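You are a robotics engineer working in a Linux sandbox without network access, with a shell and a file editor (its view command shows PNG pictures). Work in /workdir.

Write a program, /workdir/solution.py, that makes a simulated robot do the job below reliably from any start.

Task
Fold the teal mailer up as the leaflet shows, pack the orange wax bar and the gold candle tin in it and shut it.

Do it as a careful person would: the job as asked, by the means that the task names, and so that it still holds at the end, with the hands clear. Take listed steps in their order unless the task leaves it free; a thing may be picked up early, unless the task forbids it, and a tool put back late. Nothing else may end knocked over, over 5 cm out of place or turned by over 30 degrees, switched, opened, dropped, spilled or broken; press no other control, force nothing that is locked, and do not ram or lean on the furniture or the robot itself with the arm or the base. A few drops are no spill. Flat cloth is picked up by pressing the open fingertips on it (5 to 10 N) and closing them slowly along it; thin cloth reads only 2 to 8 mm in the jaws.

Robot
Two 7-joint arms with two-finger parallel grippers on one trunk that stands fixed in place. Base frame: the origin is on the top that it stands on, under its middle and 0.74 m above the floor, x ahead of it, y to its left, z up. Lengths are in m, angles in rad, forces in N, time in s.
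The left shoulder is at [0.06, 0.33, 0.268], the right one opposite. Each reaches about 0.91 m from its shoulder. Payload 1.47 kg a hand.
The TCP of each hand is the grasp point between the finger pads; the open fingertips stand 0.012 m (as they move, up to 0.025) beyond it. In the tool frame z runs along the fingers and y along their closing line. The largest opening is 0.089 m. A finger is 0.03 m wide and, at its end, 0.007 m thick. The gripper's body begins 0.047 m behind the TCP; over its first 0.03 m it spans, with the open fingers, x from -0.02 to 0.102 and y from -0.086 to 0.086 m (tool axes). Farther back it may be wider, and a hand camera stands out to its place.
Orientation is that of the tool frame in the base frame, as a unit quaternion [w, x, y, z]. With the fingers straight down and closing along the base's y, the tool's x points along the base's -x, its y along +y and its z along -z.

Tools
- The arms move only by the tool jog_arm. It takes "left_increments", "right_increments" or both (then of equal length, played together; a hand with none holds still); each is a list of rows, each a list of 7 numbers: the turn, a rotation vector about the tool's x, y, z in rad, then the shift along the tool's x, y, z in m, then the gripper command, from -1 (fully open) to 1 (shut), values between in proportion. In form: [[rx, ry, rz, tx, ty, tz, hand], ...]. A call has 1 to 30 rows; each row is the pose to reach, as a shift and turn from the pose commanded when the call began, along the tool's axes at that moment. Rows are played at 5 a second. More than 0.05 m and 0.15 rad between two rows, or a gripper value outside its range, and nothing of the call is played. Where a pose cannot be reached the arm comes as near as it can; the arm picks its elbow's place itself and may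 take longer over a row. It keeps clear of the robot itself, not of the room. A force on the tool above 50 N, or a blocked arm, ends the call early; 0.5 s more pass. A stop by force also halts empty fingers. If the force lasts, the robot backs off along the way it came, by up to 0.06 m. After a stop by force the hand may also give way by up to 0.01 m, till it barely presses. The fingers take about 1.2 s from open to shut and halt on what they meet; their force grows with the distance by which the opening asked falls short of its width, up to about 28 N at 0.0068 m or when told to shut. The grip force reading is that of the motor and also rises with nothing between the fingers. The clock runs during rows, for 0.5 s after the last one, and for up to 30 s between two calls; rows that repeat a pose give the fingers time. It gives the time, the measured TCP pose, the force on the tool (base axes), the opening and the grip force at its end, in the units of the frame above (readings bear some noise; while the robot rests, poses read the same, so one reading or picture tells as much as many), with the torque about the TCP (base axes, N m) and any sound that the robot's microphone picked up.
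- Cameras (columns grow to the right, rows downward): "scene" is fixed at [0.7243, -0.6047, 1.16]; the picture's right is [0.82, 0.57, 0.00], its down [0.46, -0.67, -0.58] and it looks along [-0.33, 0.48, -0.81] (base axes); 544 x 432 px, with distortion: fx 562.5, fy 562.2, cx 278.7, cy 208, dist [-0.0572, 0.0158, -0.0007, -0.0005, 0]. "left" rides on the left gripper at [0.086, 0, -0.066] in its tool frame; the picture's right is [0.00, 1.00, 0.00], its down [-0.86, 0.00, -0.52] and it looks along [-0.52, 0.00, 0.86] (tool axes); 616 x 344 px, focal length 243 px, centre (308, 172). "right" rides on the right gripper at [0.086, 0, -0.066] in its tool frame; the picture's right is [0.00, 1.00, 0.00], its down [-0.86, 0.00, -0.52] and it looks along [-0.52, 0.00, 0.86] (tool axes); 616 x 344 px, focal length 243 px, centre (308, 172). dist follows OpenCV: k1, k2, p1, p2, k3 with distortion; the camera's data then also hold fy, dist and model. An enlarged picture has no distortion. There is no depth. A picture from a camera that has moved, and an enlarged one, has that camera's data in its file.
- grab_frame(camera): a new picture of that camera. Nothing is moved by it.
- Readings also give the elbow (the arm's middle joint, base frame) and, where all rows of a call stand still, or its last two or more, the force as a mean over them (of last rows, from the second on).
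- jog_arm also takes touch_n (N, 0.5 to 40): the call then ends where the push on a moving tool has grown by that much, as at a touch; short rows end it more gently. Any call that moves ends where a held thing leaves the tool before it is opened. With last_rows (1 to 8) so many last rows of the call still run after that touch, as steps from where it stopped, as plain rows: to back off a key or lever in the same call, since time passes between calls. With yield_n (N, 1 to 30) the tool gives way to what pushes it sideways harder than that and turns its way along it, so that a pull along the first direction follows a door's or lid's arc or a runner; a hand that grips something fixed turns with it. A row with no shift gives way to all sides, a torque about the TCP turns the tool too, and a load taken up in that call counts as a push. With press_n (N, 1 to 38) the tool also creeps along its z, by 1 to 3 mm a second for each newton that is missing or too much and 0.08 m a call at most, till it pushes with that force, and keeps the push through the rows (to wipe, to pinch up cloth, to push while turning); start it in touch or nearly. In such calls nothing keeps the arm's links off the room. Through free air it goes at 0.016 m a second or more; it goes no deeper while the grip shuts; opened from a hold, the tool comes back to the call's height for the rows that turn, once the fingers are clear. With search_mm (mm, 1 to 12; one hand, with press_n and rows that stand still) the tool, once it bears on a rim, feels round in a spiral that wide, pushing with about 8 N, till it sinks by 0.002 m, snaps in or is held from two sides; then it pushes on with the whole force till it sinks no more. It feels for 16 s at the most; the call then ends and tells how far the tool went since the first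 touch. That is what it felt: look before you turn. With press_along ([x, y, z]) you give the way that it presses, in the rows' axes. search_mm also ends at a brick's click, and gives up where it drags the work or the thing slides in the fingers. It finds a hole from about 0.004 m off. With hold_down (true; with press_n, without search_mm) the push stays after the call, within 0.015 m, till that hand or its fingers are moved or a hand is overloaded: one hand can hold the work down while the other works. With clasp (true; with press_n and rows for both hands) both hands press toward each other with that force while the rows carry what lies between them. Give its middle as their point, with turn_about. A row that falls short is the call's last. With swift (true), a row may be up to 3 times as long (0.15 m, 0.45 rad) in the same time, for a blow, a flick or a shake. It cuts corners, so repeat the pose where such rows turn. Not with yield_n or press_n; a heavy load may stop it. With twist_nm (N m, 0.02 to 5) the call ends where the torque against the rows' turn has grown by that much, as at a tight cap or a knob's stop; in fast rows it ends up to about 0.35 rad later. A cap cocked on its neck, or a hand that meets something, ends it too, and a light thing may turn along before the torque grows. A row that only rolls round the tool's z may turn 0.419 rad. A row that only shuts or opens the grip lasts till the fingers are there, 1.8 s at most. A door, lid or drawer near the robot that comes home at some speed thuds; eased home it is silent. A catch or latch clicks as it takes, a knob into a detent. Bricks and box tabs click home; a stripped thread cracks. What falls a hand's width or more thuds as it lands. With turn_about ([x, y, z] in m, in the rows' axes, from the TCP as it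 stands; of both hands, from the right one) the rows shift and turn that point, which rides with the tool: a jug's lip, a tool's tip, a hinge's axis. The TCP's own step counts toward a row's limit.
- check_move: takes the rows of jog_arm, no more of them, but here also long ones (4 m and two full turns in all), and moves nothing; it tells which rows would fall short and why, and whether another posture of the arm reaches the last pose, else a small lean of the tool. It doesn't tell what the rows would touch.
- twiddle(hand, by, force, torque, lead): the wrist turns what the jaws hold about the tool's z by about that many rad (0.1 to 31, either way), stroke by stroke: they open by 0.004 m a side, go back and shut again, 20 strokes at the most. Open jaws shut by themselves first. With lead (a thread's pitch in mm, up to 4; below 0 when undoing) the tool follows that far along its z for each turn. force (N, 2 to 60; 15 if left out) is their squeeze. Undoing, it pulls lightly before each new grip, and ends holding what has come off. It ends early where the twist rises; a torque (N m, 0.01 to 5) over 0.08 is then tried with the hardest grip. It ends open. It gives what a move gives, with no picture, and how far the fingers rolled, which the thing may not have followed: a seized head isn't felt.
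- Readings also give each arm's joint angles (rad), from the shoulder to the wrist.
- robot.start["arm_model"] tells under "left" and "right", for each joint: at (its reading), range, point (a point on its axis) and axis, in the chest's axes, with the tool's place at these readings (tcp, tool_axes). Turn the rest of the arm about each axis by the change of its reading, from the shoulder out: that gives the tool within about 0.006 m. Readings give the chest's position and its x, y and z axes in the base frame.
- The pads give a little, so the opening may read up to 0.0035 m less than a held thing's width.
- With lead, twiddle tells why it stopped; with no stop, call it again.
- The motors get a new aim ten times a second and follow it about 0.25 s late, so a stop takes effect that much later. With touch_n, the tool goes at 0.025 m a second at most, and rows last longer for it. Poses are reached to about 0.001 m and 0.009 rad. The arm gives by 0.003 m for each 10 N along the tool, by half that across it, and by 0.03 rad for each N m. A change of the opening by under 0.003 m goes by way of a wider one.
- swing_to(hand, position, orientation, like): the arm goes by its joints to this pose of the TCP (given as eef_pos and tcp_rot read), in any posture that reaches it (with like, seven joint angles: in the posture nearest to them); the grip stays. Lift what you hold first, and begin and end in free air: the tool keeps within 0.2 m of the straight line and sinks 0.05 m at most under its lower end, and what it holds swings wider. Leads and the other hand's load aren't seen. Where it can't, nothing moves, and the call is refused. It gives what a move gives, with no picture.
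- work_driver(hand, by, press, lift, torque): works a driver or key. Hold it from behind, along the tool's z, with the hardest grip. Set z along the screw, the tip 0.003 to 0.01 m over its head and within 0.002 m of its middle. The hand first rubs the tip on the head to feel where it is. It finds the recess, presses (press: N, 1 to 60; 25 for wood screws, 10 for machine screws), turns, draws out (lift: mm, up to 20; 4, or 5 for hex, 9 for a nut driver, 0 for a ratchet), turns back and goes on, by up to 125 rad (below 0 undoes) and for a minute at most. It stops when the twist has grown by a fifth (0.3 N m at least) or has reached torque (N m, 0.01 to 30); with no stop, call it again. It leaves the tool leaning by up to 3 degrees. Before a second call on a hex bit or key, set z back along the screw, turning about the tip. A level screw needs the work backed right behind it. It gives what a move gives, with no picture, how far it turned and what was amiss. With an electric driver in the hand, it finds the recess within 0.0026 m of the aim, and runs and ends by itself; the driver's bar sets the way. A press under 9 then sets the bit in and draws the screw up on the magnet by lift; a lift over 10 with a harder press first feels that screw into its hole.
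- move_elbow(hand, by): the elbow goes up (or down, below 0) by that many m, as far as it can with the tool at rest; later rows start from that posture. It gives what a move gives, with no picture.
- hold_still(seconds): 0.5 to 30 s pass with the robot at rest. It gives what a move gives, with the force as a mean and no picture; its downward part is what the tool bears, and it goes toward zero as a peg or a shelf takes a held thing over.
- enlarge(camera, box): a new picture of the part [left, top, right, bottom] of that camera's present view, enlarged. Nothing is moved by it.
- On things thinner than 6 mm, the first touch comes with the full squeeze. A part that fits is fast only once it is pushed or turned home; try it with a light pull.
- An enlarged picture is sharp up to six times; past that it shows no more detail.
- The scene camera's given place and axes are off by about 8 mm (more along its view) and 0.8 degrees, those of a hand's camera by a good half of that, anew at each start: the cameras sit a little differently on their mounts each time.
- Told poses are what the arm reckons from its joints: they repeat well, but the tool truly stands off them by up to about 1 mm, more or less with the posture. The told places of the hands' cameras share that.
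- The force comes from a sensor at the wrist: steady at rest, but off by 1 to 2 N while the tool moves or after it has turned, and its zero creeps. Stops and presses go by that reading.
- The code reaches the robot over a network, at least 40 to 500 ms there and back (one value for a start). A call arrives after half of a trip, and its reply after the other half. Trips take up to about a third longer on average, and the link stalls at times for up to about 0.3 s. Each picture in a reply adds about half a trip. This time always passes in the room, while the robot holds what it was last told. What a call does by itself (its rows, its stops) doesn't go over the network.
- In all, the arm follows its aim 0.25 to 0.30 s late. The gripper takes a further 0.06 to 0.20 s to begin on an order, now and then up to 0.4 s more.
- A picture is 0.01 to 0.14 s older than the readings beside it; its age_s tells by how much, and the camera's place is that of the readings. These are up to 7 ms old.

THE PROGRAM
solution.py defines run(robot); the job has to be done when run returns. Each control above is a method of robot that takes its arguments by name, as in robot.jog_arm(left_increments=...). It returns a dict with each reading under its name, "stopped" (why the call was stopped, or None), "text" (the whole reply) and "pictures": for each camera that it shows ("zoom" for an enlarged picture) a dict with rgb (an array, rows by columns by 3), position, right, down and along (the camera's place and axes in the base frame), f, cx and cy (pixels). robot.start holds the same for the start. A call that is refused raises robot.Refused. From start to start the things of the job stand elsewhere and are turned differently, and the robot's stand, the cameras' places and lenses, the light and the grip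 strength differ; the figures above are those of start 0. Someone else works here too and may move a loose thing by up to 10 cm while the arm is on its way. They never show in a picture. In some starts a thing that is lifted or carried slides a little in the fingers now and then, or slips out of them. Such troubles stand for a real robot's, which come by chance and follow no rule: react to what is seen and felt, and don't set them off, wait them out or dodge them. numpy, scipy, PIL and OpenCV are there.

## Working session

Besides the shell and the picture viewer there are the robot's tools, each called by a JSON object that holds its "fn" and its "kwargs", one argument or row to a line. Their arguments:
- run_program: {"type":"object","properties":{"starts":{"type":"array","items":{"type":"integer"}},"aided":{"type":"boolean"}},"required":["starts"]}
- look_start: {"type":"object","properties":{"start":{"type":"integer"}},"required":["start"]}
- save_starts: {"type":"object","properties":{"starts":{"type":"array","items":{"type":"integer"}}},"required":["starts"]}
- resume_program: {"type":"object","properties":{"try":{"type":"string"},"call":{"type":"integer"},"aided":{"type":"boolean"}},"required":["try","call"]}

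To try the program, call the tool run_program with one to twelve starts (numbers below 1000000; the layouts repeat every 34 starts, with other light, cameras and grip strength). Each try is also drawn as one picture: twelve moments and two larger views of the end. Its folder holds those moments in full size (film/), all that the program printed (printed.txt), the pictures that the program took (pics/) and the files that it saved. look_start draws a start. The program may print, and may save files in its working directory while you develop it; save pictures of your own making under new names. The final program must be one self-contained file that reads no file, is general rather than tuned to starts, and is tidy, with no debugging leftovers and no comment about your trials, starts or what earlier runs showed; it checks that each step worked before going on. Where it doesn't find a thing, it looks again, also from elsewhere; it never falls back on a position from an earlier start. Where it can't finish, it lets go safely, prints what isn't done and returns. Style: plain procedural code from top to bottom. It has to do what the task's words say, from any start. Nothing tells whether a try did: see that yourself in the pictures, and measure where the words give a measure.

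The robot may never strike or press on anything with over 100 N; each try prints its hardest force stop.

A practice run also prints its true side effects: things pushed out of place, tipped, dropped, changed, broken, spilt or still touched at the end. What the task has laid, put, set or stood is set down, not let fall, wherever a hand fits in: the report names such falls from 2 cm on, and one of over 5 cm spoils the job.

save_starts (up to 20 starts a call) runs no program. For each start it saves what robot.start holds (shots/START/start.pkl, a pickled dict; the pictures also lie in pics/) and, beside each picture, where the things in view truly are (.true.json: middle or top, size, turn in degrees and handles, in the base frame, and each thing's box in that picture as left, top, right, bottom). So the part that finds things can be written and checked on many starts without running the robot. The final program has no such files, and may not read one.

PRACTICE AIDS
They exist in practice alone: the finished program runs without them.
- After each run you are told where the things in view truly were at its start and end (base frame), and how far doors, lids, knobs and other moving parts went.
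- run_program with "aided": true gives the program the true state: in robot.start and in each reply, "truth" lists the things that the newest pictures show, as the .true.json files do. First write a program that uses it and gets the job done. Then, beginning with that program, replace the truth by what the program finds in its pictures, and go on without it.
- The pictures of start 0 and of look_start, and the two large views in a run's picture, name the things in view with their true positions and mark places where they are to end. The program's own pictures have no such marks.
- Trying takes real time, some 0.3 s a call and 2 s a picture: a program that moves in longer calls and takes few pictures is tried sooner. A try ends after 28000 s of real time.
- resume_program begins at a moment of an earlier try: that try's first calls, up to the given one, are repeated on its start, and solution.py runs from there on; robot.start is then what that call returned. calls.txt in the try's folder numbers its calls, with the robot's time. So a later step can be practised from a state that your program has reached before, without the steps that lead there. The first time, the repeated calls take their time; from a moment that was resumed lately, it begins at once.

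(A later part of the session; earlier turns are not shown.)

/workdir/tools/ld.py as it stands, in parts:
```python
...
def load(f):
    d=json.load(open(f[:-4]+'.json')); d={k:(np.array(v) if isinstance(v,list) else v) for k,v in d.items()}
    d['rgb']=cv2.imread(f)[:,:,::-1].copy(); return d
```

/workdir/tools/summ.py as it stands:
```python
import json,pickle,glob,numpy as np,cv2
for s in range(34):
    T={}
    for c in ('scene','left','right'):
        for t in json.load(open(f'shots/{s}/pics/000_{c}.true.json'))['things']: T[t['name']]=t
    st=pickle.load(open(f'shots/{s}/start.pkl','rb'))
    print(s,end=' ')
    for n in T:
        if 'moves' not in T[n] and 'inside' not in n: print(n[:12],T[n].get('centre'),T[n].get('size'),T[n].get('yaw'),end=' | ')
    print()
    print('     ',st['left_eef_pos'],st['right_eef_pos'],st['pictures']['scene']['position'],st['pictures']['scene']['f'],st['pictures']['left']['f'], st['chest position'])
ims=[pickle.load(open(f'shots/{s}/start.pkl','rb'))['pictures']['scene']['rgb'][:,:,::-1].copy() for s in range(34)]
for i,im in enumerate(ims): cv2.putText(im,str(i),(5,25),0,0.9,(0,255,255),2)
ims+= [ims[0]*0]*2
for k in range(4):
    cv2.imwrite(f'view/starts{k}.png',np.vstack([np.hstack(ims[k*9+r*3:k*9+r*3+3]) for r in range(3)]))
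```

```bash
cd /workdir && cat tools/dry2.py; cat tools/off.py tools/ld.py; ls tools src runs | head -120; cat tools/m.py
```

```text
# dry2.py edge x y yaw first last [v]: offline kinematics of the program
import sys,pickle; sys.path.insert(0,'/workdir/tools')
from off import *
from scipy.spatial.transform import Rotation as Rot
S=M.state
def balls(h,q,gap):
    P,A,t,Q=M.arm_links(h,q); r=M.tip_reach(gap); g=gap/2
    fore=P[4]+A[4]*((P[3]-P[4])@A[4])
    hand=[(t+Q@b[:3],b[3]) for b in [(0,0,-90,42),(0,0,-130,45),(0,0,-170,42),(0,0,-215,45),(93,0,-78,27),(55,0,-90,20),(-35,0,-100,22)]+[(0,s*(g+5),r-12,13) for s in (1,-1)]+[(0,s*(g+12),r-38,15) for s in (1,-1)]+[(0,s*min(g+34,70),r-68,17) for s in (1,-1)]]
    arm=[(fore+(P[4]-fore)*k,48) for k in (0,0.25,0.5,0.75,1)]+[(p+A[3]*k,55) for p in (P[3],fore) for k in (-60,60)]
    own=[(P[0]*[1,1,z],62) for z in (0.1,0.3,0.5,0.7,0.85,1)]+[(P[1]+A[1]*k,55) for k in (-55,55)]+[(P[1]+(P[2]-P[1])*k,52) for k in (0.3,0.6,1)]
    return hand,arm,own
def dist(a,b):
    pa,ra=np.array([x[0] for x in a]),np.array([x[1] for x in a]); pb,rb=np.array([x[0] for x in b]),np.array([x[1] for x in b])
    return (np.linalg.norm(pa[:,None]-pb,axis=2)-ra[:,None]-rb).min()
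MAST=[((0,0,z),17) for z in range(100,800,20)]+[((x,0,92),22) for x in range(-60,56,20)]+[((0,0,20),45),((0,0,55),38)]
class Rb:
    Refused=KeyError
    def __init__(s,st): s.start=st; s.q={h:np.array(st[h+'_joint angles']) for h in M.SIDE}; s.g={h:89 for h in M.SIDE}; s.t=0; s.cmd={}; s.verbose=False; s.held=3; s.issues=0
    def rep(s):
        r=dict(stopped=None,text='click'*(s.who().startswith('roll')),time_s=0)
        for h in M.SIDE:
            p,R=s.cmd.get(h) or M.arm_links(h,s.q[h])[2:]; x,y,z,w=Rot.from_matrix(R).as_quat()
            r.update({h+'_eef_pos':(p/1000).tolist(),h+'_tcp_rot':[w,x,y,z],h+'_force':[0,0,20.],h+'_finger_gap':max(s.held,s.g[h])/1000,h+'_joint angles':s.q[h].tolist()})
        return r
    def who(s):
        f=sys._getframe(1)
        while 'prog/' not in f.f_code.co_filename or f.f_code.co_name in ('go','move','set_gap','play','command','dwell','swing','approach','<dictcomp>'): f=f.f_back
        return f'{f.f_code.co_name}:{f.f_lineno}'
    def judge(s,Q,tag=''):
        W={}
        for q in Q:
            B={h:balls(h,q.get(h,s.q[h]),s.g[h]) for h in M.SIDE}; m={'both':dist(B['left'][0]+B['left'][1]+B['left'][2],B['right'][0]+B['right'][1]+B['right'][2])}
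            for h in q:
                hand,arm,own=B[h]; lim=np.array(S['model'][h]['range']); k=h[0]+'.'
                m.update({k+'own':dist(hand,own),k+'mast':dist(hand+arm,MAST),k+'wall':min(485-p[1]-r for p,r in hand+arm),k+'J6':q[h][5]*200+30})
                for j in (0,1,3,4,6): m[k+f'J{j+1}']=min(q[h][j]-lim[j,0],lim[j,1]-q[h][j])*150
            for k,v in m.items(): W[k]=min(W.get(k,1e9),v)
        bad={k:int(v) for k,v in W.items() if v<(15 if 'wall' not in k else 0)}; s.issues+=bool(bad)
        if bad or s.verbose: print('  ',s.who(),tag,*[h[0]+str(np.round(Q[-1][h],1)).replace('  ',' ') for h in Q[-1]],bad or '')
    def jog_arm(s,**k):
        H=[h for h in M.SIDE if h+'_increments' in k]; Q=[]; base={h:s.cmd.get(h) or S[h][:2] for h in H}
        for i in range(len(k[H[0]+'_increments'])):
            for h in H:
                row=np.array(k[h+'_increments'][i]); p0,R0=base[h]; s.cmd[h]=(p0+R0@row[3:6]*1000,R0@M.rotation(row[:3]))
                s.q[h]=M.solve_joints(h,s.q[h],s.cmd[h],3)[0]; s.g[h]=(1-row[6])*44.5
            Q.append({h:s.q[h] for h in H})
        s.t+=len(Q)*.2+.8; s.judge(Q); return s.rep()
    def swing_to(s,hand,position,orientation,like):
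        w,x,y,z=orientation; s.cmd[hand]=(np.array(position)*1000,Rot.from_quat([x,y,z,w]).as_matrix())
        Q=[{hand:q} for q in np.linspace(s.q[hand],like,12)[1:]]; s.q[hand]=np.array(like); s.judge(Q,'swing'); s.t+=4; return s.rep()
    def hold_still(s,seconds): s.t+=seconds; return s.rep()
def dry(edge,box,steps,verbose=False,layout=13,goods=None):
    rb=Rb(pickle.load(open(f'/workdir/shots/{layout}/start.pkl','rb'))); M.begin(rb)
    M.look=lambda *a:[]; M.crease_angle=lambda v,n,c:c[0]; M.take_view=lambda h:None; M.search_mailer=lambda *a:0
    M.fit_outline=lambda *a:(1,np.array(box,float),{},S['mounts']); M.find_table_edge=lambda v:edge
    def see(v,name,foot=0):
        if foot==0 and rb.who().startswith('pick_up'): rb.held=M.GOODS[name]['width']
        return np.array(goods[name],float) if goods and foot==0 else None
    M.see_good=see
    for k in steps:
        rb.verbose=verbose and k in verbose; rb.held=3; M.STEPS[k][1]()
    return rb
if __name__=='__main__':
    a=sys.argv[1:]
    for spec in a[0].split('/'):
        e,x,y,yaw=map(float,spec.split(',')); print('edge',e,'yaw',yaw); rb=dry(e,(x,y,yaw),[int(c) for c in a[1]],[int(c) for c in a[2]] if len(a)>2 else False); print('   time',int(rb.t))
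# offline helpers: load the program, feed it saved pictures
import sys,glob,json,os,time; sys.path.insert(0,'/workdir/tools')
from ld import *
import types
M=types.ModuleType('M')
for f in sorted(glob.glob('/workdir/prog/[a-y]_*.py')): exec(compile(open(f).read(),f,'exec'),M.__dict__)
np.set_printoptions(precision=2,suppress=True,linewidth=200)
def reset(): M.state.update(white={},mounts={h:np.zeros(6) for h in M.SIDE},fold={},box=np.array([220,-70,90.]))
def view(f):
    h='left' if 'left' in f else 'right'; M.command=lambda *a,**k:{'pictures':{h:load(f)}}; v=M.take_view(h); v['file']=f; return v
def draw(v,sc=1):
    S=M.state; im=v['rgb'][:,:,::-1].copy(); im[v['black']]=(90,0,90); im=cv2.resize(im,None,fx=sc,fy=sc); sh=M.folded_panels(S['fold'])
    ch,n,off=M.match_outline(v,S['box'],sh,S['mounts'],3); px=M.outline_pixels(v,S['box'],sh,S['mounts'])[ch]
    for p,o in zip(px,off): cv2.circle(im,tuple(np.round((p+.5)*sc-.5).astype(int)),1,(0,255,255) if abs(o)<2 else (0,0,255),-1)
    cv2.putText(im,os.path.basename(v['file'])[:-4],(3,14),0,0.5,(255,0,0),1)
    return im
def sheet(I,c=2):
    I=I+[I[0]*0]*(-len(I)%c); cv2.imwrite('/workdir/view/a.png',np.vstack([np.hstack(I[k:k+c]) for k in range(0,len(I),c)]))
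import json,glob,cv2,numpy as np
def load(f):
    d=json.load(open(f[:-4]+'.json')); d={k:(np.array(v) if isinstance(v,list) else v) for k,v in d.items()}
    d['rgb']=cv2.imread(f)[:,:,::-1].copy(); return d
runs:
002_start1
004_start18
005_start17
006_start5
007_start5
008_start5
009_start5
010_start5
011_start5
012_start5
013_start5
014_start5
015_start5
016_start5
017_start5
018_start5
019_start5
020_start5
021_start5
022_start5
023_start5
024_start5
025_start5
026_start5
027_start5
028_start5
029_start5
030_start5
031_start5
032_start5
033_start5
034_start5
035_start5
036_start5
037_start5
038_start5
039_start5
040_start5
041_start13
042_start13

src:
e1.py
e10.py
e11.py
e12.py
e13.py
e14.py
e15.py
e16.py
e17.py
e18.py
e19.py
e2.py
e20.py
e21.py
e3.py
e4.py
e5.py
e6.py
e7.py
e8.py
e9.py
lib0.py
lib1.py
steps.py

tools:
b
dry.py
dry2.py
fitik.py
gr.py
hand.py
ld.py
m.py
mk
off.py
parts.py
rect.py
s
summ.py
import sys,glob,cv2,numpy as np,os
# m.py run cols scale pattern...
run=sorted(glob.glob(f'/workdir/runs/{sys.argv[1]}*'))[-1] if sys.argv[1]!='l' else sorted(glob.glob('/workdir/runs/*'),key=os.path.getmtime)[-1]
cols=int(sys.argv[2]); sc=float(sys.argv[3]); F=[]
for p in sys.argv[4:]: F+=sorted(glob.glob(f'{run}/{p}*.png' if '/' in p else f'{run}/pics/{p}*.png'))
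I=[]
for f in F:
    im=cv2.imread(f); im=cv2.resize(im,None,fx=sc,fy=sc,interpolation=cv2.INTER_AREA if sc<1 else cv2.INTER_CUBIC); cv2.putText(im,os.path.basename(f)[:-4],(3,14),0,0.5,(0,255,255),1); I.append(im)
h=max(i.shape[0] for i in I); w=max(i.shape[1] for i in I); rows=(len(I)+cols-1)//cols
O=np.zeros((rows*h,cols*w,3),np.uint8)
for k,i in enumerate(I): O[k//cols*h:k//cols*h+i.shape[0],k%cols*w:k%cols*w+i.shape[1]]=i
cv2.imwrite('/workdir/view/a.png',O); print(run,len(I),O.shape)
```

```bash
cd /workdir && python tools/summ.py; nproc; free -g
```

```text
0 teal mailer [0.24, -0.115, 0.002] [0.196, 0.113, 0.003] 91.0 | gold candle  [0.314, 0.165, 0.01] [0.054, 0.054, 0.02] 108.0 | 
      [0.4329, 0.1646, 0.2958] [0.4286, -0.1746, 0.3049] [ 0.7243 -0.6047  1.16  ] 562.5 242.6 [-0.0001, 0.0001, 0.2679]
1 teal mailer [0.181, -0.077, 0.002] [0.196, 0.113, 0.003] 122.0 | orange wax b [0.212, 0.272, 0.009] [0.09, 0.042, 0.017] -130.0 | gold candle  [0.284, 0.117, 0.01] [0.054, 0.054, 0.02] -51.0 | 
      [0.3935, 0.2433, 0.2895] [0.3802, -0.0939, 0.2995] [ 0.7109 -0.5002  0.6176] 473.7 242.6 [-0.0, 0.0002, 0.2682]
2 teal mailer [0.217, -0.103, 0.002] [0.196, 0.113, 0.003] 83.0 | orange wax b [0.299, 0.221, 0.009] [0.09, 0.042, 0.017] -103.0 | 
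      [0.4525, 0.3735, 0.3206] [0.3828, -0.0821, 0.2838] [ 0.548  -0.4276  0.8715] 452.6 242.6 [0.0, 0.0001, 0.268]
3 teal mailer [0.203, -0.082, 0.002] [0.196, 0.113, 0.003] 89.0 | orange wax b [0.259, 0.335, 0.009] [0.09, 0.042, 0.017] -96.0 | gold candle  [0.138, 0.22, 0.01] [0.054, 0.054, 0.02] 99.0 | 
      [0.3889, 0.3469, 0.2983] [0.5329, -0.0975, 0.2392] [0.3811 0.0689 1.0703] 453.1 242.6 [-0.0, 0.0001, 0.2681]
4 teal mailer [0.262, -0.079, 0.002] [0.196, 0.113, 0.003] 94.0 | orange wax b [0.176, 0.265, 0.009] [0.09, 0.042, 0.017] -58.0 | gold candle  [0.28, 0.234, 0.01] [0.054, 0.054, 0.02] 70.0 | 
      [0.363, 0.2869, 0.3196] [0.38, -0.0961, 0.3217] [ 0.9758 -1.5618  1.4021] 562.5 242.6 [0.0, 0.0001, 0.2679]
5 teal mailer [0.247, -0.039, 0.002] [0.196, 0.113, 0.003] 86.0 | orange wax b [0.118, 0.197, 0.009] [0.09, 0.042, 0.017] -126.0 | gold candle  [0.239, 0.288, 0.01] [0.054, 0.054, 0.02] 115.0 | 
      [0.4166, 0.3342, 0.3412] [0.4561, -0.0787, 0.2547] [0.406  0.1927 0.9795] 370.3 242.6 [0.0001, -0.0, 0.268]
6 teal mailer [0.23, -0.027, 0.002] [0.196, 0.113, 0.003] 98.0 | orange wax b [0.055, 0.193, 0.009] [0.09, 0.042, 0.017] -69.0 | 
      [0.3834, 0.3723, 0.3329] [0.5357, -0.0225, 0.2756] [-0.1012  0.0272  0.7762] 300.3 242.6 [-0.0002, 0.0001, 0.268]
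7 teal mailer [0.202, -0.067, 0.002] [0.196, 0.113, 0.003] 68.0 | orange wax b [0.062, 0.224, 0.009] [0.09, 0.042, 0.017] -45.0 | gold candle  [0.222, 0.341, 0.01] [0.054, 0.054, 0.02] 115.0 | 
      [0.3561, 0.2958, 0.3248] [0.4624, -0.0128, 0.2693] [ 0.5686 -0.5195  0.6721] 496.1 242.6 [-0.0001, -0.0001, 0.2681]
8 teal mailer [0.225, -0.05, 0.002] [0.196, 0.113, 0.003] 82.0 | orange wax b [0.365, 0.164, 0.009] [0.09, 0.042, 0.017] -101.0 | gold candle  [0.23, 0.331, 0.01] [0.054, 0.054, 0.02] -83.0 | 
      [0.4028, 0.3508, 0.2614] [0.3906, -0.0304, 0.3026] [ 0.7388 -1.2924  1.0523] 562.5 242.6 [0.0, 0.0, 0.268]
9 teal mailer [0.214, -0.101, 0.002] [0.196, 0.113, 0.003] 92.0 | orange wax b [0.116, 0.17, 0.009] [0.09, 0.042, 0.017] 42.0 | gold candle  [0.242, 0.221, 0.01] [0.054, 0.054, 0.02] 159.0 | 
      [0.4231, 0.1874, 0.2895] [0.4517, -0.0999, 0.2718] [ 0.3039 -0.0575  1.0021] 542.1 242.6 [-0.0, 0.0001, 0.2679]
10 teal mailer [0.263, -0.04, 0.002] [0.196, 0.113, 0.003] 102.0 | orange wax b [0.346, 0.266, 0.009] [0.09, 0.042, 0.017] 85.0 | gold candle  [0.101, 0.129, 0.01] [0.054, 0.054, 0.02] -174.0 | 
      [0.3856, 0.2558, 0.2874] [0.4583, -0.0628, 0.2738] [0.3282 0.203  1.0305] 368.2 242.6 [-0.0001, 0.0, 0.268]
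11 teal mailer [0.166, -0.048, 0.002] [0.196, 0.113, 0.003] 104.0 | orange wax b [0.221, 0.314, 0.009] [0.09, 0.042, 0.017] -111.0 | gold candle  [0.005, 0.158, 0.01] [0.054, 0.054, 0.02] -2.0 | 
      [0.4198, 0.3908, 0.2801] [0.4607, 0.0437, 0.2729] [0.2915 0.0379 1.0632] 468.9 242.6 [-0.0002, 0.0002, 0.268]
12 teal mailer [0.238, -0.053, 0.002] [0.196, 0.113, 0.003] 94.0 | orange wax b [0.292, 0.266, 0.009] [0.09, 0.042, 0.017] 115.0 | gold candle  [0.103, 0.135, 0.01] [0.054, 0.054, 0.02] 157.0 | 
      [0.4458, 0.3418, 0.2753] [0.3791, -0.0977, 0.2967] [0.3157 0.1243 1.0295] 342.2 242.6 [0.0001, 0.0, 0.268]
13 teal mailer [0.182, -0.13, 0.002] [0.196, 0.113, 0.003] 60.0 | orange wax b [0.078, 0.227, 0.009] [0.09, 0.042, 0.017] -34.0 | gold candle  [0.229, 0.197, 0.01] [0.054, 0.054, 0.02] 6.0 | 
      [0.4117, 0.2115, 0.2992] [0.3572, -0.1606, 0.3342] [0.4084 0.1316 0.9911] 363.6 242.6 [-0.0001, 0.0, 0.2681]
14 teal mailer [0.183, -0.141, 0.002] [0.196, 0.113, 0.003] 102.0 | orange wax b [0.199, 0.263, 0.009] [0.09, 0.042, 0.017] 49.0 | gold candle  [0.305, 0.139, 0.01] [0.054, 0.054, 0.02] 160.0 | 
      [0.3606, 0.1523, 0.3365] [0.4095, -0.2154, 0.3162] [ 0.3717 -0.0083  1.0258] 368.7 242.6 [0.0002, 0.0, 0.268]
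15 teal mailer [0.287, -0.12, 0.002] [0.196, 0.113, 0.003] 108.0 | orange wax b [0.076, 0.148, 0.009] [0.09, 0.042, 0.017] -159.0 | gold candle  [0.297, 0.297, 0.01] [0.054, 0.054, 0.02] 71.0 | 
      [0.3637, 0.145, 0.3355] [0.4432, -0.1361, 0.2627] [-0.0932  0.0143  0.7792] 262.0 242.6 [-0.0003, 0.0001, 0.2682]
16 teal mailer [0.179, -0.06, 0.002] [0.196, 0.113, 0.003] 65.0 | orange wax b [0.237, 0.28, 0.009] [0.09, 0.042, 0.017] -28.0 | gold candle  [0.297, 0.18, 0.01] [0.054, 0.054, 0.02] 146.0 | 
      [0.5179, 0.4146, 0.3043] [0.5485, -0.0545, 0.2622] [-0.1014  0.0226  0.7747] 295.8 242.6 [-0.0, -0.0001, 0.2682]
17 teal mailer [0.291, -0.129, 0.002] [0.196, 0.113, 0.003] 93.0 | orange wax b [0.157, 0.147, 0.009] [0.09, 0.042, 0.017] -35.0 | gold candle  [0.177, 0.261, 0.01] [0.054, 0.054, 0.02] 143.0 | 
      [0.4369, 0.154, 0.2395] [0.4421, -0.1366, 0.2794] [0.331  0.0209 1.0044] 398.8 242.6 [0.0001, 0.0001, 0.2678]
18 teal mailer [0.134, 0.065, 0.002] [0.196, 0.113, 0.003] -101.0 | orange wax b [0.194, -0.212, 0.009] [0.09, 0.042, 0.017] -125.0 | gold candle  [0.185, -0.38, 0.01] [0.054, 0.054, 0.02] -60.0 | leaflet [0.523, -0.025, 0.133] [0.42, 0.193, 0.265] -89.0 | 
      [0.4626, -0.0104, 0.3214] [0.2683, -0.3771, 0.24] [-0.0713  0.0743  0.986 ] 436.9 242.6 [-0.0001, -0.0001, 0.2681]
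19 teal mailer [0.12, -0.143, 0.002] [0.196, 0.113, 0.003] 86.0 | orange wax b [0.078, 0.135, 0.009] [0.09, 0.042, 0.017] -4.0 | gold candle  [0.173, 0.179, 0.01] [0.054, 0.054, 0.02] -96.0 | thumb nut [0.193, -0.515, 0.008] [0.027, 0.027, 0.015] -90.0 | vent pipe [0.108, -0.522, 0.039] [0.012, 0.012, 0.053] -90.0 | 
      [0.387, 0.0605, 0.3199] [0.4102, -0.316, 0.2539] [ 0.6723 -0.6671  0.4592] 442.6 242.6 [-0.0001, -0.0001, 0.2681]
20 teal mailer [0.211, -0.128, 0.002] [0.196, 0.113, 0.003] 100.0 | orange wax b [0.185, 0.208, 0.009] [0.09, 0.042, 0.017] -46.0 | gold candle  [0.331, 0.281, 0.01] [0.054, 0.054, 0.02] 90.0 | 
      [0.4086, 0.2172, 0.3067] [0.3631, -0.1462, 0.3168] [0.3768 0.1578 1.0447] 348.3 242.6 [-0.0001, -0.0, 0.2678]
21 teal mailer [0.205, -0.096, 0.002] [0.196, 0.113, 0.003] 82.0 | orange wax b [0.3, 0.2, 0.009] [0.09, 0.042, 0.017] -83.0 | gold candle  [0.097, 0.196, 0.01] [0.054, 0.054, 0.02] -45.0 | 
      [0.3986, 0.2353, 0.2712] [0.379, -0.0994, 0.321] [ 0.7969 -0.9604  0.762 ] 562.5 242.6 [0.0001, -0.0001, 0.268]
22 teal mailer [0.209, -0.142, 0.002] [0.196, 0.113, 0.003] 77.0 | orange wax b [0.145, 0.141, 0.009] [0.09, 0.042, 0.017] -72.0 | gold candle  [0.324, 0.323, 0.01] [0.054, 0.054, 0.02] -133.0 | 
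      [0.4165, 0.2016, 0.3057] [0.438, -0.1501, 0.2917] [0.3979 0.0968 1.082 ] 329.2 242.6 [0.0, -0.0001, 0.2683]
23 teal mailer [0.233, -0.142, 0.002] [0.196, 0.113, 0.003] 118.0 | orange wax b [0.233, 0.194, 0.009] [0.09, 0.042, 0.017] -3.0 | gold candle  [0.283, 0.277, 0.01] [0.054, 0.054, 0.02] 53.0 | 
      [0.4254, 0.1825, 0.2834] [0.4376, -0.1516, 0.2719] [ 1.2474 -1.4304  1.4342] 562.5 242.6 [-0.0, 0.0001, 0.2679]
24 teal mailer [0.213, -0.022, 0.002] [0.196, 0.113, 0.003] 66.0 | orange wax b [0.218, 0.345, 0.009] [0.09, 0.042, 0.017] 177.0 | gold candle  [0.204, 0.224, 0.01] [0.054, 0.054, 0.02] 43.0 | 
      [0.3642, 0.3903, 0.3415] [0.463, 0.0077, 0.2819] [0.446  0.1292 1.0065] 460.6 242.6 [0.0, 0.0001, 0.2679]
25 teal mailer [0.262, -0.112, 0.002] [0.196, 0.113, 0.003] 101.0 | orange wax b [0.284, 0.213, 0.009] [0.09, 0.042, 0.017] 96.0 | gold candle  [0.365, 0.219, 0.01] [0.054, 0.054, 0.02] 85.0 | 
      [0.4067, 0.2212, 0.3263] [0.4283, -0.1745, 0.2839] [ 0.7633 -0.5465  0.7373] 461.9 242.6 [0.0, -0.0001, 0.268]
26 teal mailer [0.24, -0.143, 0.002] [0.196, 0.113, 0.003] 61.0 | orange wax b [0.299, 0.142, 0.009] [0.09, 0.042, 0.017] -161.0 | gold candle  [0.085, 0.177, 0.01] [0.054, 0.054, 0.02] -107.0 | 
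      [0.3741, 0.115, 0.3229] [0.3969, -0.2381, 0.2854] [ 0.5196 -0.0283  0.9558] 430.9 242.6 [0.0001, 0.0002, 0.2679]
27 teal mailer [0.219, -0.096, 0.002] [0.196, 0.113, 0.003] 100.0 | orange wax b [0.063, 0.193, 0.009] [0.09, 0.042, 0.017] 125.0 | 
      [0.4544, 0.3899, 0.3268] [0.3882, -0.0547, 0.3297] [ 0.5709 -0.504   0.8101] 506.0 242.6 [-0.0, -0.0002, 0.268]
28 teal mailer [0.162, 0.003, 0.002] [0.196, 0.113, 0.003] 55.0 | orange wax b [0.171, 0.291, 0.009] [0.09, 0.042, 0.017] -64.0 | gold candle  [0.312, 0.304, 0.01] [0.054, 0.054, 0.02] 88.0 | 
      [0.2902, 0.3607, 0.2893] [0.4602, 0.0468, 0.2322] [ 0.6778 -0.6027  0.4701] 448.6 242.6 [0.0001, -0.0001, 0.2679]
29 teal mailer [0.226, -0.002, 0.002] [0.196, 0.113, 0.003] 58.0 | orange wax b [0.216, 0.284, 0.009] [0.09, 0.042, 0.017] 167.0 | gold candle  [0.279, 0.361, 0.01] [0.054, 0.054, 0.02] -87.0 | 
      [0.3796, 0.443, 0.326] [0.4546, 0.0864, 0.2393] [0.4642 0.2792 1.0566] 364.4 242.6 [-0.0, 0.0002, 0.268]
30 teal mailer [0.166, -0.05, 0.002] [0.196, 0.113, 0.003] 74.0 | gold candle  [0.298, 0.222, 0.01] [0.054, 0.054, 0.02] 6.0 | 
      [0.3774, 0.3776, 0.3305] [0.4627, -0.0147, 0.2684] [0.4316 0.3298 1.3661] 492.5 242.6 [0.0001, 0.0002, 0.268]
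31 teal mailer [0.233, -0.036, 0.002] [0.196, 0.113, 0.003] 73.0 | orange wax b [0.159, 0.237, 0.009] [0.09, 0.042, 0.017] 5.0 | gold candle  [0.295, 0.328, 0.01] [0.054, 0.054, 0.02] -140.0 | 
      [0.349, 0.4037, 0.3414] [0.492, 0.0241, 0.2804] [0.4102 0.3167 0.9888] 352.3 242.6 [-0.0001, 0.0, 0.268]
32 teal mailer [0.269, -0.121, 0.002] [0.196, 0.113, 0.003] 91.0 | orange wax b [0.12, 0.139, 0.009] [0.09, 0.042, 0.017] 64.0 | gold candle  [0.326, 0.192, 0.01] [0.054, 0.054, 0.02] -53.0 | 
      [0.3737, 0.1184, 0.3229] [0.4228, -0.1885, 0.3122] [-0.1008 -0.0079  0.7724] 282.3 242.6 [0.0001, 0.0001, 0.268]
33 teal mailer [0.192, -0.083, 0.002] [0.196, 0.113, 0.003] 90.0 | orange wax b [0.051, 0.126, 0.009] [0.09, 0.042, 0.017] 146.0 | 
      [0.3798, 0.265, 0.3199] [0.5335, -0.023, 0.2438] [0.4142 0.4142 1.351 ] 489.9 242.6 [0.0001, 0.0, 0.2681]
2
               total        used        free      shared  buff/cache   available
Mem:               3           0           3           0           0           3
Swap:              0           0           0
```

View /workdir/start0/pics/000_scene.png

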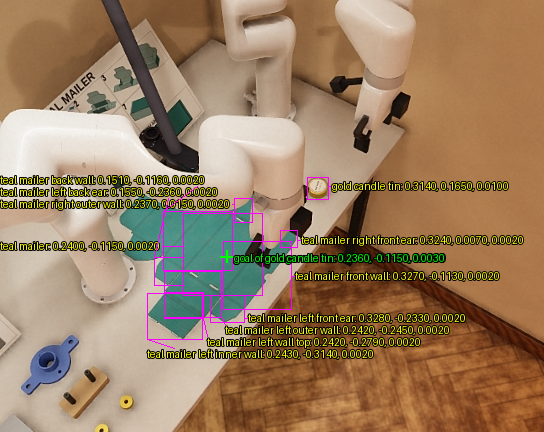

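```bash
cd /workdir && cat src/steps.py | cut -c1-260
```

```text
def drag(x,y,speed=0.05,depth=2.5):
    true_box(); c,R=S['box']; d=R.T@(np.array([x,y,0])-c)*1000
    slip=d*0.65; k=min(1,120/abs(slip[0]+1e-6),70/abs(slip[1]+1e-6)); a=-slip*k/2; b=a+(d+slip)*k
    Rl=O(0,0,-10)
    go('left',P(a[0],a[1],15,Rl)); go('left',P(a[0],a[1],4-depth,Rl),speed=0.03)
    go('left',P(b[0],b[1],4-depth,Rl),speed=speed); go('left',rel('left',dz=20))
    true_box(); t=R@d*k/1000*1.65
    say('drag ratio',(S['box'][0]-c)@t/(t@t))
def front_wall():
    Rh=O(0,15,10)
    both([P(10,30,20,Rh,0,15)],[P(-22,-170,60,O(-90,0,-45))])
    go('left',P(10,30,-9,Rh,0,15),speed=0.03); true_box()
    def face(a,r): return (-22,-56.5-r*cos(a)-1.5*sin(a),1.5+r*sin(a)-1.5*cos(a)),(0,-sin(a),-cos(a))
    R=O(-90,0,-45)
    def push(a):
        if a<=45: return P(*face(a,62.5)[0],R,0,-15,0,-14)
        return P(*face(a,48.5)[0],R,0,-15) if a<=120 else touch(*face(a,44),R)
    go('right',P(-22,-135,-22,R,0,-15),push(-8))
    go('right',*[push(a) for a in range(0,131,5)],speed=0.1)
    go('right',*[push(a) for a in range(135,171,5)],speed=0.05)
    wait(6)
    go('right',*[push(a) for a in range(160,60,-10)],speed=0.1)
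    both([rel('left',dz=90)],[rel('right',dv=-20,dz=80)]); true_box()
def pinch_front(h,u):
    R=O(-180 if h=='right' else 0)
    go(h,P(u,-59,85,R,36),P(u,-59,28,R,36))
    go(h,P(u,-56.5,28,R,36),P(u,-56.5,28,R,0))
def press(h,force=22):
    p,R,g=S[h]; way=0.4*unit([0.06-p[0],(0.33 if h=='left' else -0.33)-p[1],0])-UP
    for i in range(3):
        lack=force-S['r'][h+'_force'][2]
        if lack<4: break
        go(h,(S[h][0]+way*lack/2200,R,g),speed=0.03)
def where(h,x=0,y=0):
    p,R=measured(h); return S['box'][1].T@(p+R@[x/1000,y/1000,reach(S[h][2])]-S['box'][0])*1000
def overfold(h,s,push,goal):
    a=135
    for i in range(5):
        u,v,z=where(h,-15); got=np.degrees(np.arctan2(z-1.5,s*v-56.5))+1.5
        say('got',got)
        if got>goal-1 or np.linalg.norm(S['r'][h+'_force'])>26: break
        a+=min(8,goal-got); go(h,push(a),speed=0.03)
    wait(6)
def about(pose,point,axis,deg):
    T=turn(axis,deg); return (point+T@(pose[0]-point),T@pose[1],pose[2])
def carry(h,x,y,yaw):
    c,B=S['box']; N=turn(UP,yaw); S['box']=(np.array([x,y,0]),N); p,R,g=S[h]
    go(h,(S['box'][0]+N@B.T@(p-c),N@B.T@R,g),speed=0.06)
def back_wall(edge,y):
    go('right',P(-150,-20,130,O(-90)))
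    pinch_front('left',35); carry('left',edge-0.018,y,90)
    def tilt(pose,t,v=-58): return about(pose,W(0,v,0),D(1,0,0),t)
    def face(a,r): return (15,56.5+r*cos(a)+1.5*sin(a),1.5+r*sin(a)-1.5*cos(a)),(0,sin(a),-cos(a))
    R=O(90,0,45)
    def held(): return P(35,-56.5,28,O(0),0)
    def under(): return tilt(P(*face(45,205)[0],R,0,-15),-32)
    go('right',P(-60,180,130,O(0)),P(15,300,150,R))
    go('left',*[tilt(held(),t,-18) for t in range(3,40,3)])
    go('right',tilt(under(),32,-18))
    go('left',tilt(held(),32,-18))
    S['box'][0][0]=edge-0.062
    both([tilt(held(),32)],[tilt(under(),32)],speed=0.05); zoom(W(0,100,80),0.3)
def back_wall2():
    def tilt(pose,t,v=-58): return about(pose,W(0,v,0),D(1,0,0),t)
    def face(a,r): return (np.interp(a,[45,90],[15,70]),56.5+r*cos(a)+1.5*sin(a),1.5+r*sin(a)-1.5*cos(a))
    Rh=O(0,35)
    go('left',*[tilt(P(35,-56.5,z,O(0),36),32) for z in (28,28,100)],P(135,-24,90,Rh,0,15),P(135,-24,35,Rh,0,15))
    go('left',P(135,-24,15,Rh,0,15),P(135,-22,4,Rh,0,15),speed=0.04); press('left'); true_box()
    def push(a):
        R=O(90,np.interp(a,[45,90,140],[0,-15,-5]),np.interp(a,[115,145],[45,20]))
        return P(*face(a,np.interp(a,[45,80,95],[205,140,52])),R,0,-15)
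    go('right',*[push(a) for a in (50,55,60,65,70,75,80,83,86,89,92,95)],speed=0.1)
    if ang('B')<20: return False
    go('right',*[push(a) for a in range(100,136,5)],speed=0.1)
    overfold('right',1,push,147)
    go('right',*[push(a) for a in range(140,99,-10)],speed=0.1)
    both([rel('left',du=20,dz=110)],[rel('right',dv=60,dz=30)]); true_box()
    return True
def ears(h,s):
    def pt(e,a,r): return (s*(94.9+r*cos(a)+1.5*sin(a)),e*(58.5-r*sin(a)+1.5*cos(a)),30 if e<0 else 22),(s*sin(a),e*cos(a),0)
    def side(cam): return cam if s>0 else -180-cam
    def front(a): return touch(*pt(-1,a,np.interp(a,[0,90],[40,32])),O(side(np.interp(a,[60,140],[0,-50])),s*12,-12))
    def back(a):
        d=np.interp(a,[20,110],[0,-85]); l=np.tan(np.radians(np.interp(a,[20,110],[38,25])))
        return touch(*pt(1,a,np.interp(a,[0,90],[44,32])),O(side(d),s*np.degrees(np.arctan(l*cos(d))),np.degrees(np.arctan(l*sin(d)))))
    def up(p,du,dv,dz): return (p[0]+D(du,dv,dz)*np.linalg.norm([du,dv,dz])/1000,p[1],p[2])
    go(h,up(front(-45),0,0,45),front(-45))
    go(h,*[front(a) for a in range(-30,151,10)],speed=0.1); wait(4)
    go(h,*[front(a) for a in range(140,69,-10)],up(front(65),0,0,50))
    go(h,P(s*185,40,80,back(0)[1]),up(back(-40),s*45,0,5),back(-40))
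    go(h,*[back(a) for a in range(-30,151,10)],speed=0.1); wait(4)
    go(h,*[back(a) for a in range(140,69,-10)],up(back(65),s*20,-20,50))
def upright(h,s):
    R=O(90-90*s,s*15,0)
    go(h,P(s*200,0,150,R),P(s*200,115,150,R),P(s*135,115,135,R))
    go(h,P(s*135,52,135,R),speed=0.1)
    go(h,P(s*135,80,135,R),P(s*200,80,150,R),P(s*200,-60,150,R))
def side_wall(h,s):
    def lift(a): return P(s*(98+105*cos(a)+8*sin(a)),-54.5,1.5+105*sin(a)-1.5*cos(a),O(-90,0,-45),0,-15,0,-16)
    def tip(b): return P(s*(95+44*cos(b)+11*sin(b)),-54.5,64.5+44*sin(b)-8*cos(b),O(-90,0,-45),0,np.interp(b,[90,120],[-15,1]),0,np.interp(b,[90,120],[-16,0]))
    def roll(b):
        k=np.interp(b,[150,190],[0,1]); r=np.interp(b,[150,230],[44,50])
        R=O(-90+s*90*k,-s*np.interp(b,[200,250],[0,8]),-45+40*k)
        return touch((s*(95+r*cos(b)+5*sin(b)),-45+30*k,64.5+r*sin(b)-5*cos(b)),(s*sin(b),0,-cos(b)),R)
    go(h,P(s*201,-110,60,O(-90,0,-45)),P(s*201,-85,-18,O(-90,0,-45),0,-15),lift(-5))
    go(h,*[lift(b) for b in range(5,86,10)],*[tip(b) for b in range(100,141,10)],speed=0.1)
    go(h,*[roll(b) for b in range(150,241,10)],speed=0.1)
    R=O(90-90*s,-s*8,-5)
    go(h,P(s*72,-15,21,R,0,15),P(s*102,-15,25,R,0,15),speed=0.03)
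    R=O(90-90*s,0,-5)
    go(h,P(s*60,-15,24,R),P(s*60,-10,80,R),P(s*85,0,80,R))
    go(h,P(s*85,0,60,R),speed=0.03)
    go(h,P(s*85,-20,120,R))
def hold(h,s):
    R=O(90+90*s,-s*15); u=-50*s
    go(h,P(u-s*8,-70,120,R,36),P(u,-59,85,R,36),P(u,-59,28,R,36))
    go(h,P(u,-56.5,28,R,36),P(u,-56.5,28,R,0))
def release(h):
    go(h,rel(h,gap=30)); go(h,rel(h,dz=60),rel(h,dv=-20,dz=100))
def follow(h,q,p,R):
    for i in range(2):
        J,A,t,Q=chain(h,q); e=np.r_[p-t,0.3*cv2.Rodrigues(R@Q.T)[0][:,0]]
        M=np.vstack([np.cross(A,t-J).T,0.3*A.T]); q=q+M.T@np.linalg.solve(M@M.T+1e-5*np.eye(6),e)
    return q,np.abs(e).max()
def clearance(h,q,others=()):
    J,A,t,Q=chain(h,q); back=J[4]+A[4]*((J[3]-J[4])@A[4])
    elbow=[(J[2],0.06)]+[(p+A[3]*k,0.06) for p in (J[3],back) for k in (-0.085,0.085)]
    arm=[(back+(J[4]-back)*k,0.055) for k in (0.25,0.5,0.75,1)]+[((J[1]+J[2])/2,0.06)]
    hand=[(t-Q[:,2]*d,0.05) for d in (0.09,0.16,0.25)]+[(t+Q@[0.093,0,-0.078],0.033),(t+Q@[0,0.07,-0.05],0.018),(t+Q@[0,-0.07,-0.05],0.018),(t+Q@[-0.04,0,-0.1],0.025)]
    mast=min(min(np.hypot(p[0],p[1])-0.025,np.linalg.norm(p-[0.02,0,np.clip(p[2],0,0.14)])-0.065)-r for p,r in elbow+arm+hand)
    own=min(np.linalg.norm(p-[0.06,y,np.clip(p[2],0,0.27)])-r-0.085 for p,r in hand for y in (0.33,-0.33))
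    wall=min(0.48-p[1]-r for p,r in elbow+arm+hand)
    lim=np.array(S['model'][h]['range']); joint=min((q-lim[:,0]).min(),(lim[:,1]-q).min(),q[5])*0.2-0.02
    c,B=S['box']; box=min(np.linalg.norm(x-np.clip(x,lo,hi))-r for p,r in arm+hand for x in [B.T@(p-c)] for lo,hi in (([-.14,.055,0],[.14,.07,.23]),([-.1,-.06,0],[.1,.06,.066])))
    other=min([np.linalg.norm(p-o)-r-0.028 for p,r in hand for o in others]+[1])
    return np.array([mast,own,wall,joint,box,other])
def stage(lean=15): return P(200,-5,100,O(-90,0,-lean),85)
def grasps(c,yaw,round_,others=(),hands=HANDS):
    out=[]
    for h in hands:
      st=stage(); q0=ik(h,st[0],st[1],0)[0]
      for a in (range(0,360,20) if round_ else [yaw+k+d for k in (0,180) for d in (0,-15,15,-30,30)]):
        off=0 if round_ else abs((a-yaw+90)%180-90)
        if cos(a)<-0.8: continue
        for lean in (12,20,28):
            d=np.array([cos(a),sin(a),0]); R=frame(-(d*sin(lean)+UP*cos(lean)),d)
            pose=at([c[0],c[1],0.002+0.015*sin(lean)],R,0.054 if round_ else 0.042)
            above=(pose[0]+UP*0.04+d*0.02,R,0.085); q=q0; cl=np.ones(6)
            for p,Q,g in line(st,above,n=8)+line(above,pose,n=1):
                q,e=follow(h,q,p,Q); cl=np.minimum(cl,clearance(h,q,others))
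                if e>0.02: cl[3]=-1
                if cl.min()<-0.03: break
            out.append((off/30+max(0,0.03-min(cl))*100+0.1*abs(q[6]),h,a,lean,pose,above,q,cl))
    return sorted(out,key=lambda g:g[0])
def corner(p,n,R):
    m=R.T@S['box'][1]@np.array(n,float)
    return P(*p,R,0,-15*np.clip(m[0]/0.25,-1,1),-7*np.clip(m[1]/0.25,-1,1))
def hold_flap(h,s):
    R=O(90+90*s,-s*15); u=-40*s
    go(h,P(u-s*40,0,260,R,50),P(u-s*15,60,255,R,50),P(u,60,192,R,50)); go(h,P(u,60,192,R,0))
def wing(h,s,goal=140):
    def push(w): return corner((s*(87.2+42*cos(w)+1.5*sin(w)),60.5-42*sin(w)+1.5*cos(w),130),(s*sin(w),cos(w),0),O(90-90*s,s*15,np.interp(w,[30,120],[0,-22])))
    R=push(0)[1]
    go(h,P(s*168,0,150,R),P(s*168,90,132,R),push(-30))
    go(h,*[push(w) for w in range(-20,goal+1,10)],speed=0.1); wait(5)
    go(h,*[push(w) for w in range(goal-10,69,-10)],P(s*150,-10,150,push(70)[1]))
def crease_flap(h,goal=100):
    p=S[h]; f=lambda a: about(p,W(0,60,174.5),D(1,0,0),a)
    go(h,*[f(a) for a in range(10,51,10)]); go(h,*[f(a) for a in range(60,goal+1,10)]); wait(4)
    go(h,*[f(a) for a in range(goal-10,54,-10)])
    p,R,g=S[h]; go(h,(p,R,0.03)); go(h,(p-R[:,2]*0.06,R,0.03))
def cup(e,phi,u=10,gap=46):
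    T=np.array([61.5-110.4*cos(e),64+110.4*sin(e)]); d=phi-e; r=np.interp(e,[20,60],[30,41])
    A=T+r*np.array([-cos(d),-sin(d)])+1.5*np.array([-sin(d),cos(d)])
    R=O(0,8,np.interp(e,[30,60,88],[-21,-6,12]))
    return P(u,*A,R,gap,0,-gap/2*np.sign(R[:,1]@D(0,1,0)))
```

```bash
cd /workdir && time python tools/dry2.py 298,182,-130,60/360,220,-90,90/400,247,-39,86/435,262,-79,118 0123467; python - <<'P'
import pickle,numpy as np
s=pickle.load(open('/workdir/shots/13/start.pkl','rb'))
for h in ('left','right'):
    m=s['arm_model'][h]
    print(h); print(np.round(m['range'],2).tolist()); print(np.round(m['at'],2))
P
```

```text
edge 298.0 yaw 60.0
   raise_front_wall:182  l[ 0.  0.2 0.8 2. -0.  1.1 1.5] r[-0.2 -1.2 -0.1 3.  0.1 1.5 1.5] {'r.own': 2}
   hold_front:41  r[ 0.1 -1.1 0.4 3.2 0.7 1.  2. ] {'r.J4': -2}
   hold_front:43  r[ 0.2 -0.7 0.5 3.2 0.9 0.5 1.9] {'r.J4': -11}
   hold_front:44  r[ 0.2 -0.7 0.5 3.2 0.9 0.5 1.9] {'r.J4': -11}
   slide_to:71  l[-0. -0.3 0.8 2.4 0.5 1.  1.7] r[ 0.2 -0.4 0.3 3.  0.8 0.5 1.3] {'r.J4': -7}
   hold_front:41  l[ 0.2 0.4 0.9 2.1 -0.4 0.9 3. ] {'l.J7': 13}
   hold_front:43  l[ 0.3 0.5 0.8 2.1 -0.6 0.8 3.1] {'l.J7': -1}
   hold_front:44  l[ 0.3 0.5 0.8 2.1 -0.6 0.8 3.1] {'l.J7': -1}
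   slide_to:71  l[ 0.3 0.6 0.8 2. -0.6 0.8 3. ] r[-0.1 -0.4 0.  2.6 0.2 1.1 1.1] {'l.J7': 1}
   raise_back_wall:212  r[ 1.1 -0.9 -0.1 2.7 -0.1 1.3 -1.5] {'both': -15}
   raise_back_wall:220  l[-0.6 0.5 1.4 2.9 -0.1 -0.2 2.3] {'l.wall': -21, 'l.J6': -16}
   raise_back_wall:221  l[-0.3 0.5 1.1 2.9 -0. -0.4 2.2] {'l.J6': -40}
   raise_back_wall:225  r[ 0.7 -0.7 1.2 3.1 -0.6 0.3 -0.8] {'r.J4': 5}
   raise_back_wall:226  r[ 0.5 -0.5 0.8 3.1 -0.6 0.2 -1.2] {'r.J4': 10}
   overfold:111  r[ 0.6 -0.4 0.6 3.1 -0.6 0.2 -1.4] {'r.J4': 14}
   raise_back_wall:228  r[ 0.6 -0.6 1.2 3.1 -0.6 0.4 -0.8] {'r.J4': 10}
   raise_back_wall:229  l[-1.2 0.4 2.1 2.4 -0.2 0.9 2.2] r[ 1.3 -1.  0.  2.6 0.  1.6 -1.8] {'l.wall': -64, 'l.J6': -10, 'r.J4': 12}
   hold_front:41  l[-0.6 0.8 1.5 2.5 -1.1 0.5 0.1] {'l.wall': -32}
   hold_front:43  l[-0.4 0.8 1.2 2.4 -1.4 0.4 0.3] {'l.wall': -1}
   let_go:58  l[-1.3 0.4 2.1 2.4 -0.2 0.9 2.3] {'l.wall': -28}
   slide_to:71  l[-0.4 0.3 1.2 2. -0.1 1.1 1.7] r[ 0.4 -0.4 -0.  3.1 0.6 0.3 1.8] {'r.J4': 9}
   fold_ears:275  l[-0.8 0.6 1.6 2.9 0.4 -0.  1.6] {'l.wall': -72}
   fold_ears:276  l[ 0.1 0.8 1.  1.9 -0.4 1.1 1. ] {'l.wall': -28}
   slide_to:71  l[-0.4 -0.3 1.1 2.3 0.5 1.  1.6] r[ 0.5 -0.3 -0.1 2.9 0.5 0.4 1.4] {'r.J4': 13}
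   fold_wings_and_flap:54  r[ 0.8 -0.6 -0.1 3.1 0.2 0.6 2.1] {'r.J4': 14}
   fold_wings_and_flap:55  r[ 0.8 -0.6 -0.2 3.1 0.2 0.5 2.1] {'r.J4': 13}
   shut_lid:81  l[-0.9 -0.7 1.6 2.3 1.1 1.4 1.7] {'l.mast': -5}
   shut_lid:84  l[-0.9 -0.7 1.6 2.3 1.1 1.4 1.7] {'l.mast': -5}
   shut_lid:85  l[-0.5 -0.8 0.9 2.6 0.8 1.4 1.1] {'l.mast': 0}
   time 348
edge 360.0 yaw 90.0
   raise_front_wall:176  l[ 1.1 0.4 0.1 2.3 -0.6 0.1 3. ] {'l.J7': 6}
   raise_back_wall:212  r[ 1.2 -0.9 -0.2 2.7 -0.1 1.4 -1.4] {'both': 9}
   raise_back_wall:225  r[ 0.2 -0.7 1.3 3.1 -1.  0. -0.6] {'r.J4': 1}
   raise_back_wall:226  r[ 0.1 -0.3 0.9 3. -1.1 0.1 -1.1] {'r.J4': 14}
   slide_to:71  l[ 0.8 0.2 0.3 2.5 0.6 -0.1 -0.7] r[ 0.2 0. -0.1 2.1 0.1 1.2 0.8] {'l.J6': 11}
   slide_to:71  l[ 0.3 0.4 0.6 2.4 0.5 0.1 -1.2] r[ 0.2 -0.2 -0.2 2.4 0.1 1.1 1.1] {'l.J6': 14}
   time 345
edge 400.0 yaw 86.0
   raise_back_wall:214  r[ 1.4 -0.9 0.7 3.1 -0.3 1. -1.2] {'r.J4': 10}
   raise_back_wall:217  l[0.6 0.9 0.3 1.2 0.2 1.4 2.3] r[ 1.4 -0.9 0.7 3. -0.2 1.2 -1.1] {'r.J4': 12}
   raise_back_wall:225  r[-0.1 -1.  1.4 3.1 -1. -0.3 -0.7] {'r.J6': -28, 'r.J4': 2}
   raise_back_wall:226  r[-0.3 -0.3 1.1 2.9 -1.3 0. -1. ] {'r.J6': -26}
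   time 351
edge 435.0 yaw 118.0
   raise_front_wall:172  l[ 1.2 0.4 -0.1 2.1 -0.4 0.4 3.2] r[ 0.4 1.3 0.2 0.5 -0.2 2.2 0. ] {'both': -62, 'l.J7': -24}
   raise_front_wall:176  l[ 1.2 0.5 -0.1 2.1 -0.4 0.3 3.3] {'both': -56, 'l.J7': -32}
   raise_front_wall:178  r[ 0.4 1.1 0.2 1. -0.1 1.8 0.1] {'both': -47}
   raise_front_wall:182  l[ 0.8 -0.2 -0.1 2.4 0.2 0.8 2.3] r[ 0.1 0.2 -0.1 2.  0.1 1.2 0.8] {'l.J7': -28}
   raise_back_wall:214  r[ 1.3 -0.9 0.5 3.1 -0.5 0.9 -1.2] {'r.J4': 3}
   raise_back_wall:217  l[ 0.7 1.7 0.3 -0.2 0.  2.1 2.3] r[ 1.5 -0.9 0.5 3.1 -0.4 1.1 -1.1] {'l.J4': -19, 'r.J4': 5}
   raise_back_wall:218  l[ 0.7 1.7 0.3 -0.2 0.  2.1 2.3] {'l.J4': -19}
   raise_back_wall:220  l[-0.  0.3 0.7 2.4 1.2 0.3 1.1] {'l.J4': 12}
   raise_back_wall:225  r[ 0.2 -0.2 0.8 2.9 -2.  0.4 -0.2] {'r.J4': 5}
   time 362
left
[[-3.05, 3.05], [-2.02, 2.06], [-3.05, 3.05], [-0.05, 3.16], [-3.05, 3.05], [-1.66, 3.11], [-3.05, 3.05]]
[ 0.43 -0.37 -0.09  2.2  -0.03  1.31 -2.79]
right
[[-3.05, 3.05], [-2.02, 2.06], [-3.05, 3.05], [-0.05, 3.16], [-3.05, 3.05], [-1.66, 3.11], [-3.05, 3.05]]
[ 1.04 -0.51 -0.39  2.17 -0.19  1.45 -2.43]
real	0m6.660s
user	0m6.717s
sys	0m0.068s
```

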